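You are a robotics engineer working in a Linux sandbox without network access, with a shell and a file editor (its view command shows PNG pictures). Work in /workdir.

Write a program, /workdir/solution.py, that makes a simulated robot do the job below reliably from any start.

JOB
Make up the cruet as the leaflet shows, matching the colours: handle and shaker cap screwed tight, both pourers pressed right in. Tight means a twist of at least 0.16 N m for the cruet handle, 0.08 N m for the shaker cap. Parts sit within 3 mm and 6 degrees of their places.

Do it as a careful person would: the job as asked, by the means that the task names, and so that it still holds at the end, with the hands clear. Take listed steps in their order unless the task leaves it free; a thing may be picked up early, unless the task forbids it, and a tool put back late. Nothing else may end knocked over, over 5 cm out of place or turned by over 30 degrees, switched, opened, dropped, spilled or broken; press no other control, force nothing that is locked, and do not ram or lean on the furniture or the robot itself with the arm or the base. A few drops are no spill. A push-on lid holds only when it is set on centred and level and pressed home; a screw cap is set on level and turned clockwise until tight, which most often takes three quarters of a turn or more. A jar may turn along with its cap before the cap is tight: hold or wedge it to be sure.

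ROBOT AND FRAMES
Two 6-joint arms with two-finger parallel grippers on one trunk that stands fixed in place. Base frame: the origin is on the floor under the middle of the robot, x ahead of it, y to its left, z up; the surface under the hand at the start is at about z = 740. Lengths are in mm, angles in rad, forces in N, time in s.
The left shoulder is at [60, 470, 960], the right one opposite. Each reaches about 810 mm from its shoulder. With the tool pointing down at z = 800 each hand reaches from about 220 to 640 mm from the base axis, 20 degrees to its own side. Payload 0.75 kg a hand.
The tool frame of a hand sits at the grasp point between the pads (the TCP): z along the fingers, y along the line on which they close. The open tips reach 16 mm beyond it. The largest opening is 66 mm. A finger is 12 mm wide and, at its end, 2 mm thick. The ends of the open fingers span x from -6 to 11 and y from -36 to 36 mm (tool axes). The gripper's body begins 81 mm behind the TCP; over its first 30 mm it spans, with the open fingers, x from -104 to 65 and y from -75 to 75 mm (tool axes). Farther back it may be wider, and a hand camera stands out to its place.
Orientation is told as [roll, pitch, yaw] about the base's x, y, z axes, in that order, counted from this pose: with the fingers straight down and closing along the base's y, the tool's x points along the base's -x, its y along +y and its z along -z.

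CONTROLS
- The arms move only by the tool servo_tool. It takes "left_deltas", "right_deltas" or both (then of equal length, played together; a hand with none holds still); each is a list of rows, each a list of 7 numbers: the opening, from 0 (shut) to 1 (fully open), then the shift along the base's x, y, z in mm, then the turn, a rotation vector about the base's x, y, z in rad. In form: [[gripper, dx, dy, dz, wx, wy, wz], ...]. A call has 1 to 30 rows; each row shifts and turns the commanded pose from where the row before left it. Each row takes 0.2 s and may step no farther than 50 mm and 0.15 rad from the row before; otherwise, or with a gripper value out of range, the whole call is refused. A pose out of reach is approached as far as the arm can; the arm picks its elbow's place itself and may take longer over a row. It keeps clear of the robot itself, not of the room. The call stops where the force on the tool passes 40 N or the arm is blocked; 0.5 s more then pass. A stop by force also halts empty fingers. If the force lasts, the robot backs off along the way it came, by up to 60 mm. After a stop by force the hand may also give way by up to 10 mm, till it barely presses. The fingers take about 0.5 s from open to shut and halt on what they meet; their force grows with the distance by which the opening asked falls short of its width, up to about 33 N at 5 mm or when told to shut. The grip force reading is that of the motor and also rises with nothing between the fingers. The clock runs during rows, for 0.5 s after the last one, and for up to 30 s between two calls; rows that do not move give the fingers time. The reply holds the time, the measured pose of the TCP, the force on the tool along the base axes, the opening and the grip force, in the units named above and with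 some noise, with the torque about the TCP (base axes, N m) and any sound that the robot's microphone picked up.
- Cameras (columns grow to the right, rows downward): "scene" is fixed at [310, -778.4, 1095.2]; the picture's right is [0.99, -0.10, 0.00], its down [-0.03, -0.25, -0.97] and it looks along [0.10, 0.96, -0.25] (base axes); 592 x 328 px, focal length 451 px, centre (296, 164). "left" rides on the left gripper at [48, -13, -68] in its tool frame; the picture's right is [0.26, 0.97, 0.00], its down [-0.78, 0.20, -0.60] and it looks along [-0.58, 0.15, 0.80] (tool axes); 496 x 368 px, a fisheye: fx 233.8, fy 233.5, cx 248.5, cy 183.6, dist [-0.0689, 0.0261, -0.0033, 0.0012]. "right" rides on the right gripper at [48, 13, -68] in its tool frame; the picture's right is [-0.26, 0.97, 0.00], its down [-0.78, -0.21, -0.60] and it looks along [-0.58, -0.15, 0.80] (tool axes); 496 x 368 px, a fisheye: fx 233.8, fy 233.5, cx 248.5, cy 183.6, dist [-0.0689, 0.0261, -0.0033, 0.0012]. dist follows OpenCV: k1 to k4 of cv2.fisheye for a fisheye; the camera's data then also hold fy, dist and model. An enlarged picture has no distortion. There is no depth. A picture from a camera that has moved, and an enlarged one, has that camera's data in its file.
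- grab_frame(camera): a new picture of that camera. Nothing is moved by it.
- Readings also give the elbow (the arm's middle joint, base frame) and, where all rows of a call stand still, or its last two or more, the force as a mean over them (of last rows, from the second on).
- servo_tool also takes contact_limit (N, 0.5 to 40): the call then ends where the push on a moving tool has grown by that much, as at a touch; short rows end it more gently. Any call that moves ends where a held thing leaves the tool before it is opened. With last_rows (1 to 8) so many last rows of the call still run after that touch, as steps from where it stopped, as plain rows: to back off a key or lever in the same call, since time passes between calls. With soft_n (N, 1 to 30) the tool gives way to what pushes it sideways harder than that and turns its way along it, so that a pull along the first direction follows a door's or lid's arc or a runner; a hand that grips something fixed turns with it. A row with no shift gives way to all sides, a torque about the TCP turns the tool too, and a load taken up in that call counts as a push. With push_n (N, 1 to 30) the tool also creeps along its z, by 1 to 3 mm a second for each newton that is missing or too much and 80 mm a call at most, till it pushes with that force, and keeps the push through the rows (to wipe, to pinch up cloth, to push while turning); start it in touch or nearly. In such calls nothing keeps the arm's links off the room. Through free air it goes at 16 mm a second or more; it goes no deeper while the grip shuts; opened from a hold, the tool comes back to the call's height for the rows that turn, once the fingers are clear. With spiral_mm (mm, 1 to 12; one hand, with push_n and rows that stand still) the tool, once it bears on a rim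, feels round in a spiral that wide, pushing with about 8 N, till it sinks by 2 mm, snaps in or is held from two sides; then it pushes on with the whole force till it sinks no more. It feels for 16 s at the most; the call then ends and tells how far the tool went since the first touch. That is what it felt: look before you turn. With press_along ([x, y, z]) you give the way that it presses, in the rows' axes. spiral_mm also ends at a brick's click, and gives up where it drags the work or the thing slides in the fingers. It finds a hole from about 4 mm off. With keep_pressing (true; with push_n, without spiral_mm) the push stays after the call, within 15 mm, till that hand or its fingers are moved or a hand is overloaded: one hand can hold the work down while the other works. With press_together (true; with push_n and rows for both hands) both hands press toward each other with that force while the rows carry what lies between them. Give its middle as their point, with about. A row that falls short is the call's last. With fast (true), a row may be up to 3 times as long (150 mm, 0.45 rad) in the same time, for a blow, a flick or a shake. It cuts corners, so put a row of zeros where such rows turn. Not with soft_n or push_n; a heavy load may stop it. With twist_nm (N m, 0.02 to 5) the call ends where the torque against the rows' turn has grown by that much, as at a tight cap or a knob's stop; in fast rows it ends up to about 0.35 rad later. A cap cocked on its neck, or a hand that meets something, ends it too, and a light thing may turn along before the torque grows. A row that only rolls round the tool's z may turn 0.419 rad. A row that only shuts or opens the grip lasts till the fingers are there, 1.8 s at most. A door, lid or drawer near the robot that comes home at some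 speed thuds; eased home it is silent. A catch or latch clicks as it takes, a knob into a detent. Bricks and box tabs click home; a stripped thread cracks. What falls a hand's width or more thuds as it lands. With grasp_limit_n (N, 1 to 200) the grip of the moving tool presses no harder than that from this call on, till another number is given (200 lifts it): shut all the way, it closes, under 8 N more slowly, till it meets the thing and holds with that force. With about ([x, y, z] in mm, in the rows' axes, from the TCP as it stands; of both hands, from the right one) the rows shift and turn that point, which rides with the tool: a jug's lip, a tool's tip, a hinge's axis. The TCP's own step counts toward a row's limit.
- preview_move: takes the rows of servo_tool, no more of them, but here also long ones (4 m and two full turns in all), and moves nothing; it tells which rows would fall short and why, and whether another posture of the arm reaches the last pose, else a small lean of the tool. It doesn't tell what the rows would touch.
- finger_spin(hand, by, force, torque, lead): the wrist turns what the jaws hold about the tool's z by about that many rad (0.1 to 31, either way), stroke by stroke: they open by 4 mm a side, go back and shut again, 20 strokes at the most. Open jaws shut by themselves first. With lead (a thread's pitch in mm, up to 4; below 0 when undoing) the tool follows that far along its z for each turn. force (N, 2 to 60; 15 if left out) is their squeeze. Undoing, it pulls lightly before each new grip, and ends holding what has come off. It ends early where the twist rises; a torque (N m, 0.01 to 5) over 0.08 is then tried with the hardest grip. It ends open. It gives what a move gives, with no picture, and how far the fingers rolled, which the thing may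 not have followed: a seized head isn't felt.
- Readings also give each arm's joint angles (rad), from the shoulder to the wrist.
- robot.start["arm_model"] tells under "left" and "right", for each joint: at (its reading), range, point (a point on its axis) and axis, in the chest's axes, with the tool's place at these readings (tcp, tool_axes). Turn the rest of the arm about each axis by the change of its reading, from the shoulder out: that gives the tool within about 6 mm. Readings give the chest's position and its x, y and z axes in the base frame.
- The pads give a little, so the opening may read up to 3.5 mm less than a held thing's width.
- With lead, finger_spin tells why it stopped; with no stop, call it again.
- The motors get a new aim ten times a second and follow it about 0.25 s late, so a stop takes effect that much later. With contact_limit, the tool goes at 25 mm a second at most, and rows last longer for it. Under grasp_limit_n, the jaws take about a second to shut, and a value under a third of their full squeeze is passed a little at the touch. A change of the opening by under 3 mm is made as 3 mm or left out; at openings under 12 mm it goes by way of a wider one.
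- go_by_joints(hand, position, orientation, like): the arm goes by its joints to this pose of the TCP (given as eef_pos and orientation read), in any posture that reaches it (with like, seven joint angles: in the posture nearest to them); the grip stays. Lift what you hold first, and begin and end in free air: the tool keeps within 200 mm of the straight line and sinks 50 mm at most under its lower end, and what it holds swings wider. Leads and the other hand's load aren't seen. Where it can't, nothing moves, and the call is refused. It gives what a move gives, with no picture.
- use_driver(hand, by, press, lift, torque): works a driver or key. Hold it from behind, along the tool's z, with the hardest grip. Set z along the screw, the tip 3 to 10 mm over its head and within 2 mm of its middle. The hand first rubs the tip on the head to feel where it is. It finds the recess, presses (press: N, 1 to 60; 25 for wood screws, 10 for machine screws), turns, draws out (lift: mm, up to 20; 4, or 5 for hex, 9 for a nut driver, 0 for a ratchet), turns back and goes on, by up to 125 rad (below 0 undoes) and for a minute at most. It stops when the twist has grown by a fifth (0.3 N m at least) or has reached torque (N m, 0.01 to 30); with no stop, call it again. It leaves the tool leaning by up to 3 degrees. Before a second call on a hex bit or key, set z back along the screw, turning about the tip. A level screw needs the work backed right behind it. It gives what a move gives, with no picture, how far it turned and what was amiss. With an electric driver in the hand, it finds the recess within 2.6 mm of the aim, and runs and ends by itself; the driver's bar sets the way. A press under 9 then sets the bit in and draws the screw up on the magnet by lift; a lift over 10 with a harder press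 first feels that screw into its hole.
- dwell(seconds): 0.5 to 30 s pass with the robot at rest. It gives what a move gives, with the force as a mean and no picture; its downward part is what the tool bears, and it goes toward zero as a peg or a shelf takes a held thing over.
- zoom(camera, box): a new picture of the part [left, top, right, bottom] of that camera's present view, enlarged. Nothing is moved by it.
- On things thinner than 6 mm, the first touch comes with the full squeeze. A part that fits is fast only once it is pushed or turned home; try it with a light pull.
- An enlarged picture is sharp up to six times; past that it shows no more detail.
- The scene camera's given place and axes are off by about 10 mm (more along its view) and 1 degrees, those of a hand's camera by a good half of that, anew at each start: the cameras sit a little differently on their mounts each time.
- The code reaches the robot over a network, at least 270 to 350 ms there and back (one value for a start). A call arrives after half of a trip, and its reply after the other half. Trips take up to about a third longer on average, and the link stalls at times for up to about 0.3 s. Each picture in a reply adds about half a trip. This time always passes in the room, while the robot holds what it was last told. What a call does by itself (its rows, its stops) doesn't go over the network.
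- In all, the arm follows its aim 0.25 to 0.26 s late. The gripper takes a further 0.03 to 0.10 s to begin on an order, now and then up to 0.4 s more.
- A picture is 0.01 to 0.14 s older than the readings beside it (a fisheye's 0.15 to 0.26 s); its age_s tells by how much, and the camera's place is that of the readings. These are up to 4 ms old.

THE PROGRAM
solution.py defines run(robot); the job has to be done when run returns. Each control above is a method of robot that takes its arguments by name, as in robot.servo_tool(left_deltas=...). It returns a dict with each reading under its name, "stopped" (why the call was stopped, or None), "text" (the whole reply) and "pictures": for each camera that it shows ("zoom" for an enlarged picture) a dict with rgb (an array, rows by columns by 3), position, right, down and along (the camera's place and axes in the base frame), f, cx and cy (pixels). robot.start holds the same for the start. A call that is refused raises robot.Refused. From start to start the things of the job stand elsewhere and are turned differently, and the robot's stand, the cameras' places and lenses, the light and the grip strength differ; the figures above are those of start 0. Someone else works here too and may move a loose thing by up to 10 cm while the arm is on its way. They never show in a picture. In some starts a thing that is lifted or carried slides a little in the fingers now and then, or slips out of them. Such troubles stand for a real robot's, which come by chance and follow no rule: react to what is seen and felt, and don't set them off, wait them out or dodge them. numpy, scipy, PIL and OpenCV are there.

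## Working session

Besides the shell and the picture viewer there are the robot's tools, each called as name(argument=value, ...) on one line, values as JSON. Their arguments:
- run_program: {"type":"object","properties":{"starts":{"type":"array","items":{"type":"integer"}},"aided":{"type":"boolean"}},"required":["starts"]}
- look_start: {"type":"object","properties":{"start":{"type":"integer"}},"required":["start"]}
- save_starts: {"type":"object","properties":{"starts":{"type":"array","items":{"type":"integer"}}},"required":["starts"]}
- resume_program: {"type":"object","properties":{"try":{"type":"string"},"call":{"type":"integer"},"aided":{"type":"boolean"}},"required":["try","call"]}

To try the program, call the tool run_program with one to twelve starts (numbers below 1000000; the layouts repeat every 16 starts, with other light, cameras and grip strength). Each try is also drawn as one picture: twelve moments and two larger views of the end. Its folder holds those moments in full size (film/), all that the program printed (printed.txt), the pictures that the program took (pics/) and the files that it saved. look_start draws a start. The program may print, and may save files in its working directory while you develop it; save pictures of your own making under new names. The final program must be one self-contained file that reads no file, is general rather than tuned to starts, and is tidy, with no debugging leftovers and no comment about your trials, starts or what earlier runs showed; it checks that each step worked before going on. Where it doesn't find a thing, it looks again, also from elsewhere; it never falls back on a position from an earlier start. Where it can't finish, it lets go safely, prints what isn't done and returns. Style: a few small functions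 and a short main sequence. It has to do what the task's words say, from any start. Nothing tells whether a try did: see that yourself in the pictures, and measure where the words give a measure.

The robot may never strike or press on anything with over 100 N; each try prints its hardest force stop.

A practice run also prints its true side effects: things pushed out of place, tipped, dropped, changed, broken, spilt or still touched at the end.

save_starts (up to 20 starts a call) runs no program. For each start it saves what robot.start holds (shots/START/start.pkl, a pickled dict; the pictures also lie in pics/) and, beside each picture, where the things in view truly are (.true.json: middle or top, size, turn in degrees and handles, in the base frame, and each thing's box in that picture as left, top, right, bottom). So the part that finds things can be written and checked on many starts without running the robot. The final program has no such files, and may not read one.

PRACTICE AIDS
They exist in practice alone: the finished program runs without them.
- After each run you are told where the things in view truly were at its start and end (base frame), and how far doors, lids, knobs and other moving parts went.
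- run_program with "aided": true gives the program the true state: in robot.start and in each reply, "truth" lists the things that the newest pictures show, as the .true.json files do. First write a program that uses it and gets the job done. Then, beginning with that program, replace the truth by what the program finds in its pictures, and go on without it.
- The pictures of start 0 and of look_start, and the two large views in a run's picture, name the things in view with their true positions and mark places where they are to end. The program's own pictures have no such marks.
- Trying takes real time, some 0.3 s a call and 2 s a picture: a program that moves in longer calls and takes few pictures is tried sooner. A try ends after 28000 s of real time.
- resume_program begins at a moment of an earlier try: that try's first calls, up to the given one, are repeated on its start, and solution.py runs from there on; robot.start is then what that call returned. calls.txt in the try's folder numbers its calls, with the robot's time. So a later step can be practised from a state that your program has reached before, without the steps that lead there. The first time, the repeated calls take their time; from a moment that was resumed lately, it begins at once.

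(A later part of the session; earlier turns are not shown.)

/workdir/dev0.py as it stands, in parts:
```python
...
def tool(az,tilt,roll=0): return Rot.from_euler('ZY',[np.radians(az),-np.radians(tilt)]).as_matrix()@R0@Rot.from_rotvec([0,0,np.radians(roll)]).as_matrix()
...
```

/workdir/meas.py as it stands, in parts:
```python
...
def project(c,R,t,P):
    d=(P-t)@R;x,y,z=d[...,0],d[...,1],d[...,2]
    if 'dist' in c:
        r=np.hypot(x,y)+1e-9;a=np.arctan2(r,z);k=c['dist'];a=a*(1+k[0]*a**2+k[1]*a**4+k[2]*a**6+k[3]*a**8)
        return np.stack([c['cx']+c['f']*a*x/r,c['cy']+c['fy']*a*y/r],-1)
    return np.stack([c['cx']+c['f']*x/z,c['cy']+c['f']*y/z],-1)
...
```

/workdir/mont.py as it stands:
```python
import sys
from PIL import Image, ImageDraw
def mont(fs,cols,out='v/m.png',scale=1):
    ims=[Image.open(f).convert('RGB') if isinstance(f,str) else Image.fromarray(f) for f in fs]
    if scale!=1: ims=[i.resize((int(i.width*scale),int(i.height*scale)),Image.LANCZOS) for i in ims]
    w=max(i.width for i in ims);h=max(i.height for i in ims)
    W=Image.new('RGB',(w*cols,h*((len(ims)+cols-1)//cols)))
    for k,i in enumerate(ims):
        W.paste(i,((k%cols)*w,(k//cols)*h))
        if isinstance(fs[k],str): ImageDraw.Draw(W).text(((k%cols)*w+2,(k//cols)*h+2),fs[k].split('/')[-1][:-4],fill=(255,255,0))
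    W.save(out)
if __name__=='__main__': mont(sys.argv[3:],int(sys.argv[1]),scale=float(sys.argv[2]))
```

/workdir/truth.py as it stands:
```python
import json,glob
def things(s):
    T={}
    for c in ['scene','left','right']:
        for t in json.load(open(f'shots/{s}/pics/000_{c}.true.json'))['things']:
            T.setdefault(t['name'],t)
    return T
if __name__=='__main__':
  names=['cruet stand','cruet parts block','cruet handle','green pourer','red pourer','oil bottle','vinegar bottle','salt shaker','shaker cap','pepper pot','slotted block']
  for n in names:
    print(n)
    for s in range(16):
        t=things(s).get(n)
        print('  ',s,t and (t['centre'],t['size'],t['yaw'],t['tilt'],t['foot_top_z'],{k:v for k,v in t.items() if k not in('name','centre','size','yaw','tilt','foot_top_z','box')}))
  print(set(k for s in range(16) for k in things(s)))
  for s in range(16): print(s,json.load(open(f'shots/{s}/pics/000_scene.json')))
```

View /workdir/start0/pics/000_scene.png

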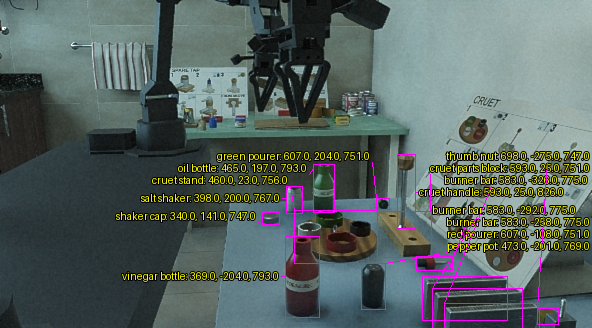

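```bash
cd /workdir; python3 -c "
from truth import things
N=['cruet stand','cruet parts block','cruet handle','green pourer','red pourer','oil bottle','vinegar bottle','salt shaker','shaker cap','pepper pot']
for s in range(16):
    T=things(s); print(s,' | '.join('%s %d,%d%s'%(n.split()[-1][:4] if n.startswith(('cruet','shaker')) else n[:4],*T[n]['centre'][:2],(' y%d'%T[n]['yaw'] if n in N[:2] or T[n]['tilt'] else '')+(' L' if T[n]['tilt'] else '')) if n in T else n+' ?' for n in N))
"; python3 - <<'E'
import pickle
s=pickle.load(open('/workdir/shots/0/start.pkl','rb'))
print(s.keys()); print(s['arm_model']['left']); print({k:(v if k!='rgb' else v.shape) for k,v in s['pictures']['left'].items()})
E
```

```text
0 stan 460,23 y-89 | bloc 593,25 y-90 | hand 593,25 | gree 607,204 y176 L | red  607,-108 y88 L | oil  465,197 | vine 369,-204 | salt 398,200 | cap 340,141 | pepp 473,-201
1 stan 351,85 y-97 | bloc 543,75 y-90 | hand 543,75 | gree 565,216 y-118 L | red  485,76 y164 L | oil  481,235 | vine 412,-128 | salt 402,271 | cap 277,248 | pepp 539,-120
2 stan 373,19 y-99 | bloc 558,65 y-106 | hand 558,65 | gree 579,179 y-9 L | red  498,-165 y-101 L | oil  460,195 | vine 307,-189 | salt 372,241 | cap 250,173 | pepp 382,-170
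3 stan 353,10 y-84 | bloc 522,74 y-77 | hand 522,74 | gree 525,176 y95 L | red  554,-79 y84 L | oil  408,199 | vine 501,-148 | salt 329,230 | cap 261,159 | pepp 482,-66
4 stan 440,23 y-87 | bloc 599,1 y-91 | hand 542,76 y-87 L | gree 613,145 y-145 L | red  622,-95 y-82 L | oil  488,221 | vine 481,-196 | salt 314,85 | cap 333,186 | pepp 395,-189
5 stan 398,75 y-90 | bloc 561,85 y-93 | hand 561,85 | gree 564,144 | red  499,-102 y-110 L | oil  553,236 | vine 259,-110 | salt 444,262 | cap 339,243 | pepp 398,-200
6 stan 448,75 y-90 | bloc 593,75 y-90 | hand 593,75 | gree 615,206 y-133 L | red  559,0 y21 L | oil  490,249 | vine 497,-157 | salt 396,248 | cap 285,97 | pepp 294,-75
7 stan 384,32 y-89 | bloc 544,75 y-88 | hand 544,75 | gree 502,131 y148 L | red  560,-154 y82 L | oil  411,209 | vine 463,-123 | salt 334,227 | cap 263,190 | pepp 299,-170
8 stan 457,21 y-89 | bloc 595,27 y-89 | hand 595,27 | gree 593,87 | red  596,-33 | oil  572,222 | vine 511,-160 | salt 325,50 | cap 343,164 | pepp 316,-73
9 stan 384,-18 y-91 | bloc 554,-15 y-93 | hand 554,-15 | gree 496,49 y-22 L | red  508,-207 y141 L | oil  527,145 | vine 423,-179 | salt 415,164 | cap 246,192 | pepp 347,-271
10 stan 448,25 y-90 | bloc 597,120 y-79 | hand 597,120 | gree 586,179 | red  585,-132 y5 L | oil  318,91 | vine 485,-128 | salt 456,214 | cap 358,221 | pepp 394,-151
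11 stan 388,79 y-102 | bloc 563,54 y-99 | hand 563,54 | gree 572,114 | red  548,-106 y13 L | oil  437,235 | vine 404,-212 | salt 251,166 | cap 272,244 | pepp 361,-71
12 stan 367,4 y1 | bloc 579,-60 y-103 | hand 579,-60 | gree 546,70 y68 L | red  401,-129 y-144 L | oil  567,143 | vine 416,-243 | salt 470,128 | cap 261,173 | pepp 332,-169
13 stan 366,126 y-91 | bloc 526,115 y-92 | hand 526,115 | gree 570,269 y31 L | red  524,55 | oil  466,307 | vine 527,-76 | salt 338,269 | cap 245,254 | pepp 415,-62
14 stan 386,113 y-93 | bloc 543,128 y-83 | hand 603,83 y176 L | gree 535,187 | red  557,-37 y-90 L | oil  579,308 | vine 351,-137 | salt 409,318 | cap 278,264 | pepp 327,-28
15 stan 442,29 y-83 | bloc 593,22 y-84 | hand 593,22 | gree 509,185 y-84 L | red  610,-74 y-105 L | oil  589,192 | vine 524,-178 | salt 405,178 | cap 291,89 | pepp 406,-181
dict_keys(['stopped', 'text', 't', 'left_eef_pos', 'left_orientation', 'left_contact_force', 'left_ft_torque', 'left_finger_gap', 'left_grip_force', 'left_joint angles', 'left_elbow', 'right_eef_pos', 'right_orientation', 'right_contact_force', 'right_ft_torque', 'right_finger_gap', 'right_grip_force', 'right_joint angles', 'right_elbow', 'chest position', 'chest axes', 'pictures', 'arm_model'])
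{'at': [0.89658, 0.2508, 0.0, 1.45229, 0.00035, 1.46224, 0.89291], 'range': [[-3.05433, 3.05433], [-1.81514, 1.22173], [0.0, 0.0], [0.03491, 3.10669], [-3.05433, 3.05433], [-1.8326, 2.19911], [-3.05433, 3.05433]], 'point': [[60.0, 470.0, -48.0], [60.0, 470.0, 0.0], [60.0, 470.0, 0.0], [142.5, 366.8, 275.8], [266.3, 211.9, 249.4], [328.2, 134.5, 236.3], [326.6, 136.4, 131.5]], 'axis': [[0.0, 0.0, -1.0], [0.7812, 0.6243, 0.0], [0.0, 0.0, 0.0], [0.7812, 0.6243, 0.0], [-0.6189, 0.7743, 0.1319], [0.7811, 0.6244, -0.0004], [0.0151, -0.0182, 0.9997]], 'slides': [False, False, False, False, False, False, False], 'tcp': [325.2, 138.1, 36.6], 'tool_axes': [[-0.9999, 0.0026, 0.0143], [0.0029, 0.9998, 0.0182], [-0.0143, 0.0182, -0.9997]]}
{'position': array([ 279.3,  124.2, 1065.3]), 'right': array([-0.2541,  0.967 ,  0.0204]), 'down': array([0.7842, 0.1937, 0.5896]), 'along': array([ 0.5662,  0.1659, -0.8074]), 'f': 233.8, 'cx': 248.5, 'cy': 183.6, 'fy': 233.5, 'dist': array([-0.0689,  0.0261, -0.0033,  0.0012]), 'model': 'fisheye', 'age_s': 0.258, 'rgb': (368, 496, 3)}
```

```bash
cd /workdir; python3 mont.py 2 1.5 start0/pics/000_left.png start0/pics/000_right.png shots/12/pics/000_left.png shots/12/pics/000_right.png; ls runs/005_start0/pics | head -30
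```

```text
000_left.json
000_left.png
000_right.json
000_right.png
000_scene.json
000_scene.png
001_zoom.json
001_zoom.png
002_zoom.json
002_zoom.png
003_zoom.json
003_zoom.png
004_zoom.json
004_zoom.png
005_zoom.json
005_zoom.png
006_zoom.json
006_zoom.png
007_zoom.json
007_zoom.png
008_zoom.json
008_zoom.png
011_zoom.json
011_zoom.png
012_zoom.json
012_zoom.png
013_right.json
013_right.png
016_zoom.json
016_zoom.png
```

View /workdir/v/m.png

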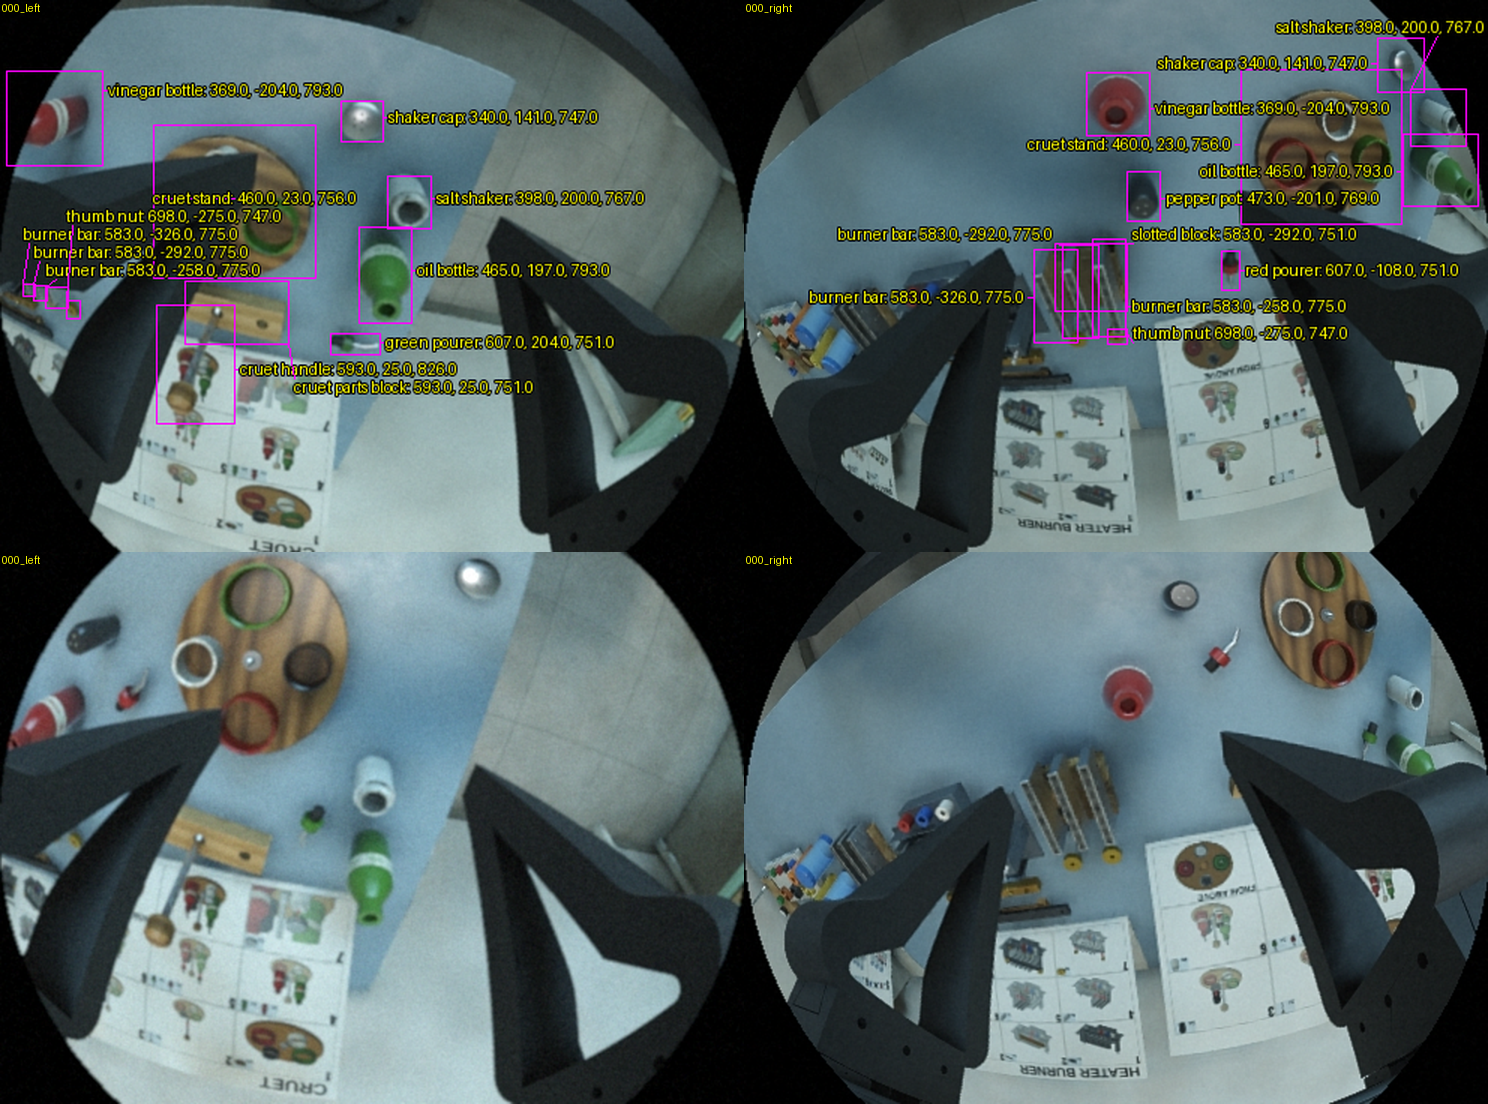

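```bash
mkdir -p /workdir/src; cd /workdir; cat > src/a_geom.py <<'E'
"""Makes up the cruet in the leaflet's order.

The hand cameras find the parts by colour and outline. One filter keeps the parts' poses together with
the arms' and cameras' errors, so every picture also calibrates the robot. Lengths are in mm.
"""
import itertools

import cv2
import numpy as np
from numpy.linalg import inv, norm
from scipy.ndimage import distance_transform_edt, map_coordinates
from scipy.spatial import ConvexHull
from scipy.spatial.transform import Rotation

X, Y, Z = np.eye(3)
TABLE = 740.0
RANDOM = np.random.default_rng(0)


class Trouble(Exception):
    """A step did not work."""


# ---------------------------------------------------------------- poses (4x4, alone or in stacks)

def pose(turn=(0, 0, 0), at=(0, 0, 0)):
    turn, at = np.broadcast_arrays(np.asarray(turn, float), np.asarray(at, float))
    T = np.zeros(turn.shape[:-1] + (4, 4))
    T[..., :3, :3] = Rotation.from_rotvec(turn.reshape(-1, 3).copy()).as_matrix().reshape(turn.shape + (3,))
    T[..., :3, 3], T[..., 3, 3] = at, 1
    return T


def about(axis, angle):
    return pose(np.multiply.outer(angle, axis))


def shift(at):
    return pose(at=at)


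def carry(T, points):
    return points @ T[..., :3, :3].swapaxes(-1, -2) + T[..., None, :3, 3]


def difference(A, B):
    """The shift and the turn that lead from pose A to pose B."""
    return np.r_[B[:3, 3] - A[:3, 3], Rotation.from_matrix(B[:3, :3] @ A[:3, :3].T).as_rotvec()]


def twists(T):
    """Small shifts and turns in the axes of T, as twists about the base's origin."""
    R = T[:3, :3]
    return np.block([[R, np.cross(T[:3, 3], R.T).T], [0 * R, R]])


DOWN = about(Y, np.pi)

# ---------------------------------------------------------------- the arm's geometry

AXES = np.array([Z, Y, Y, Z, Y, Z])
LINKS = shift([[0, 0, 0], [60, 0, 300], [0, 0, 300], [0, 0, 0], [0, 0, 0], [0, 0, 200]])
LOWEST = np.array([-3.05, -1.81, 0.04, -3.05, -1.83, -3.05])
HIGHEST = np.array([3.05, 1.22, 3.10, 3.05, 2.19, 3.05])


def chain(shoulder, q):
    """The poses of the six joints and of the tool."""
    T, frames = shift(shoulder), []
    for i in range(6):
        frames.append(T @ about(AXES[i], q[..., i]))
        T = frames[-1] @ LINKS[i]
    return frames + [T]


def joints_for(shoulder, T, wrist):
    """Joint angles for tool poses, the wrist bent to the side +1 or -1; nan where out of reach."""
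    w = T[..., :3, 3] - 200 * T[..., :3, 2] - shoulder
    upper, fore, crook = np.hypot(60, 300), 300, np.arctan2(60, 300)
    cosine = ((w ** 2).sum(-1) - upper ** 2 - fore ** 2) / (2 * upper * fore)
    bend = np.arccos(np.clip(cosine, -1, 1))
    heading = np.arctan2(w[..., 1], w[..., 0])
    lean = (np.arctan2(norm(w[..., :2], axis=-1), w[..., 2])
            - np.arctan2(fore * np.sin(bend), upper + fore * np.cos(bend)))
    M = about(Y, -lean - bend) @ about(Z, -heading) @ T
    q = np.stack([heading, lean - crook, bend + crook,
                  np.arctan2(wrist * M[..., 1, 2], wrist * M[..., 0, 2]),
                  wrist * np.arccos(np.clip(M[..., 2, 2], -1, 1)),
                  np.arctan2(wrist * M[..., 2, 1], -wrist * M[..., 2, 0])], -1)
    return np.where((np.abs(cosine) < 1)[..., None], q, np.nan)
E
cat > t1.py <<'E'
exec(open('src/a_geom.py').read())
import pickle
from truth import things
for s in range(4):
    st=pickle.load(open(f'shots/{s}/start.pkl','rb'))
    for h,sd in(('left',1),('right',-1)):
        q=np.array(st[h+'_joint angles'])[[0,1,3,4,5,6]]*[-sd,1,1,-sd,1,-sd]
        T=chain([60,470*sd,960],q)[-1]
        M=shift(st[h+'_eef_pos']);M[:3,:3]=Rotation.from_euler('xyz',st[h+'_orientation']).as_matrix();M=M@DOWN
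        print(np.round(difference(T,M),3),np.round(joints_for(np.array([60,470*sd,960]),M,1)-q,4))
for s in range(16):
    T=things(s);print(s,[(n,t['centre'],t['size'],t['yaw']) for n,t in T.items() if not any(k in n for k in('cruet','pourer','bottle','shaker','pepper','burner bar')) and t['centre'][0]<700 and abs(t['centre'][1])<480])
E
python3 t1.py
```

```text
[-0.065  0.324  0.389 -0.002 -0.001  0.001] [ 0.0005 -0.0028  0.0027 -0.0003 -0.0023 -0.0004]
[ 0.074 -0.368  0.692  0.001 -0.001 -0.002] [-0.0005 -0.0018  0.0001 -0.0006  0.0002  0.0013]
[-0.028  0.22   0.702 -0.001 -0.003  0.003] [-0.0001 -0.0024  0.001   0.001  -0.001  -0.003 ]
[ 0.223 -0.448  0.774  0.001 -0.002 -0.002] [-0.0005 -0.0022  0.0007 -0.0009 -0.0002  0.0015]
[-0.452  0.499 -0.051  0.001 -0.    -0.   ] [-0.0007 -0.0017  0.0026  0.0012 -0.0001 -0.0005]
[ 0.466 -0.492  0.609  0.    -0.001 -0.002] [-0.0014 -0.0008 -0.0008 -0.0003  0.0011  0.0005]
[-0.302  0.556  0.523 -0.    -0.001  0.001] [ 0.0004 -0.003   0.0022  0.0004 -0.0004 -0.0006]
[-0.224 -0.41   0.052 -0.001  0.001  0.   ] [-0.0001 -0.0009  0.0013 -0.0001  0.0008 -0.0002]
0 [('slotted block', [583.0, -292.0, 751.0], [96.0, 80.0, 22.0], -90.0), ('thumb nut', [698.0, -275.0, 747.0], [28.0, 28.0, 14.0], 90.0)]
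1 [('slotted block', [533.0, -242.0, 751.0], [96.0, 80.0, 22.0], -90.0)]
2 [('slotted block', [533.0, -292.0, 751.0], [96.0, 80.0, 22.0], -90.0), ('thumb nut', [648.0, -275.0, 747.0], [28.0, 28.0, 14.0], 90.0)]
3 [('slotted block', [533.0, -292.0, 751.0], [96.0, 80.0, 22.0], -90.0), ('thumb nut', [648.0, -275.0, 747.0], [28.0, 28.0, 14.0], 90.0)]
4 [('slotted block', [583.0, -292.0, 751.0], [96.0, 80.0, 22.0], -90.0), ('thumb nut', [698.0, -275.0, 747.0], [28.0, 28.0, 14.0], 90.0)]
5 [('slotted block', [533.0, -242.0, 751.0], [96.0, 80.0, 22.0], -90.0)]
6 [('slotted block', [583.0, -242.0, 751.0], [96.0, 80.0, 22.0], -90.0)]
7 [('slotted block', [533.0, -292.0, 751.0], [96.0, 80.0, 22.0], -90.0), ('thumb nut', [648.0, -275.0, 747.0], [28.0, 28.0, 14.0], 90.0)]
8 []
9 [('slotted block', [533.0, -342.0, 751.0], [96.0, 80.0, 22.0], -90.0), ('thumb nut', [648.0, -325.0, 747.0], [28.0, 28.0, 14.0], 90.0)]
10 [('slotted block', [583.0, -292.0, 751.0], [96.0, 80.0, 22.0], -90.0)]
11 [('slotted block', [533.0, -242.0, 751.0], [96.0, 80.0, 22.0], -90.0)]
12 [('slotted block', [533.0, -342.0, 751.0], [96.0, 80.0, 22.0], -90.0), ('thumb nut', [648.0, -325.0, 747.0], [28.0, 28.0, 14.0], 90.0)]
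13 [('slotted block', [533.0, -192.0, 751.0], [96.0, 80.0, 22.0], -90.0), ('thumb nut', [648.0, -175.0, 747.0], [28.0, 28.0, 14.0], 90.0)]
14 [('slotted block', [533.0, -192.0, 751.0], [96.0, 80.0, 22.0], -90.0), ('thumb nut', [648.0, -175.0, 747.0], [28.0, 28.0, 14.0], 90.0)]
15 []
```

```bash
cd /workdir; sed -i 's/\[60, 0, 300\]/[59.55, 0, 300]/; s/\[0, 0, 200\]\])/[0, 0, 199.8]])/; s/w = T\[..., :3, 3\] - 200 \*/w = T[..., :3, 3] - 199.8 */; s/np.hypot(60, 300), 300, np.arctan2(60, 300)/np.hypot(59.55, 300), 300, np.arctan2(59.55, 300)/' src/a_geom.py; python3 t1.py | head -8
cat > t2.py <<'E'
exec(open('src/a_geom.py').read())
import pickle
from mont import mont
for run in('006_start4','006_start14'):
  L=pickle.load(open(f'runs/{run}/log.pkl','rb'))
  for h,sd in(('left',1),('right',-1)):
    P=[l for l in L if l[0]=='pic' and l[1]==h]
    ims=np.array([l[5]['pictures'][h]['rgb'] for l in P])
    print(run,h,[int(i[290:300,60:80].mean()) for i in ims]);print([int(np.median(i)) for i in ims])
    print([tuple(np.round(np.percentile(i[...,2].reshape(-1),[90]))) for i in ims])
mont([ims.mean(0).astype(np.uint8),ims[::4].max(0),ims[0],ims[7]],2)
E
python3 t2.py | sed 's/np.float64//g'
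```

```text
[ 0.204 -0.013  0.077 -0.002 -0.001  0.001] [ 0.0005 -0.0012  0.0014 -0.0003 -0.0026 -0.0004]
[ 0.403 -0.078  0.412  0.001 -0.001 -0.002] [-0.0005 -0.0002 -0.0011 -0.0006 -0.0001  0.0013]
[ 0.319 -0.042  0.407 -0.001 -0.003  0.003] [-0.0001 -0.0008 -0.0003  0.001  -0.0013 -0.003 ]
[ 0.429 -0.077  0.437  0.001 -0.002 -0.002] [-0.0005 -0.0007 -0.0005 -0.0009 -0.0005  0.0015]
[-0.179  0.161 -0.351  0.001 -0.    -0.   ] [-0.0007 -0.0002  0.0014  0.0012 -0.0004 -0.0005]
[ 0.733 -0.155  0.295  0.    -0.001 -0.002] [-0.0014  0.0007 -0.0021 -0.0003  0.0007  0.0005]
[ 0.035  0.271  0.262 -0.    -0.001  0.001] [ 0.0004 -0.0014  0.001   0.0004 -0.0007 -0.0006]
[ 0.016 -0.084 -0.335 -0.001  0.001  0.   ] [-0.0001  0.0008 -0.0001 -0.0001  0.0005 -0.0002]
006_start4 left [29, 33, 26, 30, 30, 29, 33, 31, 29, 34, 28, 32, 31, 36, 33, 27, 32, 32, 31, 29, 33, 32]
[93, 100, 80, 89, 99, 84, 103, 110, 88, 115, 103, 95, 90, 103, 102, 78, 106, 109, 94, 89, 94, 89]
[((171.0),), ((187.0),), ((151.0),), ((167.0),), ((173.0),), ((160.0),), ((186.0),), ((187.0),), ((168.0),), ((192.0),), ((177.0),), ((174.0),), ((175.0),), ((189.0),), ((186.0),), ((157.0),), ((184.0),), ((185.0),), ((178.0),), ((176.0),), ((178.0),), ((174.0),)]
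006_start4 right [42, 30, 66, 71, 44, 59, 34, 61, 52, 82, 43, 30, 39, 39, 36, 45, 41, 39, 46, 36, 39, 46]
[94, 87, 75, 80, 90, 76, 93, 75, 82, 83, 99, 83, 80, 93, 109, 90, 84, 100, 81, 102, 97, 111]
[((187.0),), ((170.0),), ((163.0),), ((170.0),), ((176.0),), ((160.0),), ((183.0),), ((160.0),), ((165.0),), ((174.0),), ((184.0),), ((167.0),), ((167.0),), ((171.0),), ((189.0),), ((175.0),), ((178.0),), ((177.0),), ((175.0),), ((186.0),), ((180.0),), ((191.0),)]
006_start14 left [18, 12, 13, 18, 11, 18, 12, 12, 15, 19, 17, 27, 28, 13, 16, 15, 11, 12, 19, 17, 19, 12]
[74, 87, 82, 76, 86, 80, 82, 76, 90, 83, 89, 77, 84, 87, 78, 88, 94, 76, 71, 79, 76, 69]
[((155.0),), ((168.0),), ((159.0),), ((139.0),), ((158.0),), ((144.0),), ((157.0),), ((149.0),), ((166.0),), ((154.0),), ((169.0),), ((145.0),), ((167.0),), ((164.0),), ((148.0),), ((170.0),), ((166.0),), ((150.0),), ((132.0),), ((139.0),), ((151.0),), ((140.0),)]
006_start14 right [21, 58, 44, 23, 55, 17, 47, 32, 15, 15, 17, 25, 24, 33, 21, 21, 10, 14, 37, 14, 60, 23]
[68, 71, 70, 64, 62, 72, 62, 62, 73, 84, 70, 77, 73, 68, 80, 74, 60, 64, 67, 74, 68, 77]
[((143.0),), ((144.0),), ((138.0),), ((133.0),), ((129.0),), ((147.0),), ((129.0),), ((126.0),), ((149.0),), ((148.0),), ((143.0),), ((145.0),), ((139.0),), ((135.0),), ((145.0),), ((136.0),), ((128.0),), ((136.0),), ((133.0),), ((149.0),), ((138.0),), ((139.0),)]
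```

View /workdir/v/m.png

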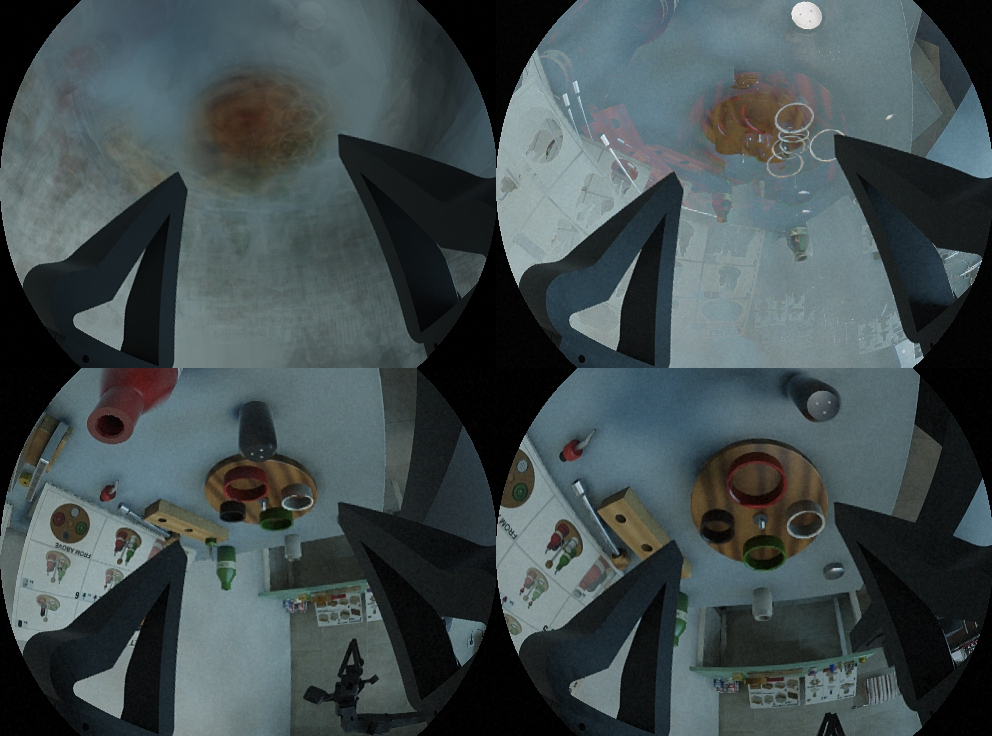

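```bash
cd /workdir; cat > t3.py <<'E'
exec(open('src/a_geom.py').read())
import pickle
from mont import mont
from meas import project
st=pickle.load(open('shots/0/start.pkl','rb'))
L=pickle.load(open(f'runs/006_start14/log.pkl','rb'))
def tool(p,az,tilt): return shift(p)@about(Z,np.radians(az))@about(Y,-np.radians(tilt))@DOWN
g=np.stack(np.meshgrid(np.arange(200,680,4),np.arange(-350,400,4),indexing='ij'),-1);G=np.dstack([g,np.full(g.shape[:2],750)])
out=[];tot=0
for h,sd in(('left',1),('right',-1)):
    m=np.array([l[5]['pictures'][h]['rgb'] for l in L if l[0]=='pic' and l[1]==h]).mean(0).mean(2)
    free=cv2.erode((cv2.medianBlur(m.astype(np.uint8),5)>42).astype(np.uint8),np.ones((9,9)))
    sg=-sd;M=shift([47.55,12.7*sg,-68.2]);M[:3,:3]=[[-.2561*sg,-.7758,-.5767],[.9666,-.2056*sg,-.1528*sg],[0,-.5965,.8026]]
    for x,y,z,az,t in [(290,170,1020,-10,-5),(340,110,1000,-25,10),(420,60,990,-35,15),(480,110,990,-15,20),(440,210,990,0,15),(360,230,1000,-50,15)]:
        T=tool([x,y*sd,z],az*sd,t);q=joints_for(np.array([60,470*sd,960]),T,1);print(np.round(q,2))
        C=T@M;u=project(st['pictures'][h],C[:3,:3],C[:3,3],G).astype(int)
        ok=(u>=0).all(2)&(u<[496,368]).all(2);ok[ok]=free[u[ok][:,1],u[ok][:,0]]>0
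        v=ok*np.clip(300/norm(G-C[:3,3],axis=2),0,1)**2;tot=tot+v
        out.append(np.repeat((v[::-1,::-1]*255).astype(np.uint8)[...,None],3,2))
out.append(np.repeat((np.clip(tot[::-1,::-1]/8,0,1)*255).astype(np.uint8)[...,None],3,2))
print(np.round(tot[::-10,::-12],1))
mont(out,6)
E
python3 t3.py
```

```text
[-0.89  0.11  1.57 -0.06  1.53 -0.71]
[-0.95  0.24  1.47  0.09  1.28 -0.53]
[-0.87  0.5   1.11  0.07  1.28 -0.28]
[-0.77  0.49  1.15  0.18  1.2  -0.55]
[-0.67  0.22  1.54  0.17  1.18 -0.72]
[-0.64 -0.06  1.86 -0.07  1.08  0.25]
[0.89 0.11 1.57 0.06 1.53 0.71]
[ 0.95  0.24  1.47 -0.09  1.28  0.53]
[ 0.87  0.5   1.11 -0.07  1.28  0.28]
[ 0.77  0.49  1.15 -0.18  1.2   0.55]
[ 0.67  0.22  1.54 -0.17  1.18  0.72]
[ 0.64 -0.06  1.86  0.07  1.08 -0.25]
[[1.7 2.5 2.9 3.  3.2 3.8 3.5 4.2 4.2 3.8 2.7 3.7 3.  3.2 3.  2.9]
 [1.9 2.5 3.  3.5 3.6 4.6 3.6 4.7 4.8 4.8 4.  4.3 3.7 3.9 3.8 3.4]
 [2.  3.1 3.4 2.9 3.4 4.8 5.4 5.8 4.7 5.9 5.8 5.3 4.6 3.8 3.9 3.3]
 [2.6 3.2 3.5 3.4 3.9 5.  6.  6.1 5.2 6.5 6.1 5.9 5.3 4.6 4.  3.7]
 [2.4 2.9 3.6 4.2 4.9 5.  5.2 6.8 7.2 7.2 6.7 6.1 5.3 4.7 4.4 3.6]
 [2.3 2.9 4.3 4.7 5.1 5.1 5.6 7.4 7.4 7.4 6.6 6.  5.4 4.9 4.6 3.3]
 [2.6 2.9 3.4 5.4 4.8 5.6 5.  6.4 6.1 6.1 4.9 5.2 5.1 5.3 4.5 2.9]
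 [3.2 3.  3.4 4.3 4.5 3.4 4.4 4.5 4.4 3.9 4.5 4.4 2.9 3.8 3.6 3.3]
 [2.4 2.5 4.1 3.5 3.  3.9 4.1 4.6 5.1 3.7 3.6 3.6 2.8 3.6 3.4 3. ]
 [2.2 1.7 1.6 2.2 3.1 4.4 4.6 4.7 3.9 3.9 4.2 4.1 4.  3.7 2.5 2.2]
 [1.  0.9 1.6 1.  1.5 3.4 4.6 3.9 3.9 3.9 3.9 3.2 3.1 2.  1.7 2.2]
 [0.5 0.8 0.9 1.  1.  1.1 2.9 3.  3.1 3.  3.  2.9 1.9 1.5 1.3 0.9]]
```

View /workdir/v/m.png

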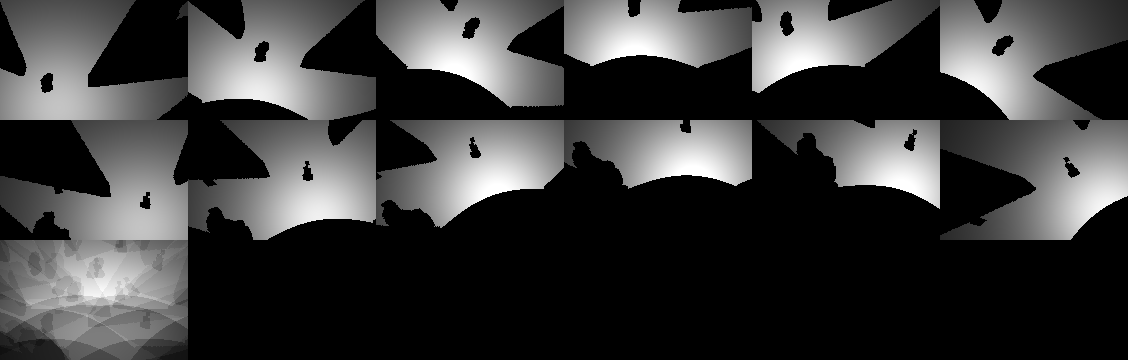

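```bash
cd /workdir; cat src/a_geom.py > solution.py; cat >> solution.py <<'E'
import pickle,time
def tool(p,az,tilt): return shift(p)@about(Z,np.radians(az))@about(Y,-np.radians(tilt))@DOWN
def run(robot):
    log=[('start',robot.start)]
    def go(h,sd,x,y,z,az,t):
        T=tool([x,y*sd,z],az*sd,t);q=joints_for(np.array([60,470*sd,960]),T,1)
        like=np.insert(q*[-sd,1,1,-sd,1,-sd],2,0)
        r=robot.go_by_joints(hand=h,position=T[:3,3].tolist(),orientation=Rotation.from_matrix((T@DOWN)[:3,:3]).as_euler('xyz').tolist(),like=like.tolist())
        log.append(('go',h,q,r));return r
    go('right',-1,280,330,1050,-30,0)
    for h,sd in(('left',1),('right',-1)):
        for p in [(300,100,1000,-20,0),(400,40,990,-20,10),(460,130,990,-10,15),(400,270,990,-75,20),(300,240,980,-40,30),(250,200,1020,-10,-10)]:
            r=go(h,sd,*p);log.append(('pic',h,robot.grab_frame(camera=h)))
        if sd==1: go(h,sd,280,330,1050,-30,0)
    pickle.dump(log,open('log.pkl','wb'))
E
```

```text
(no output)
```

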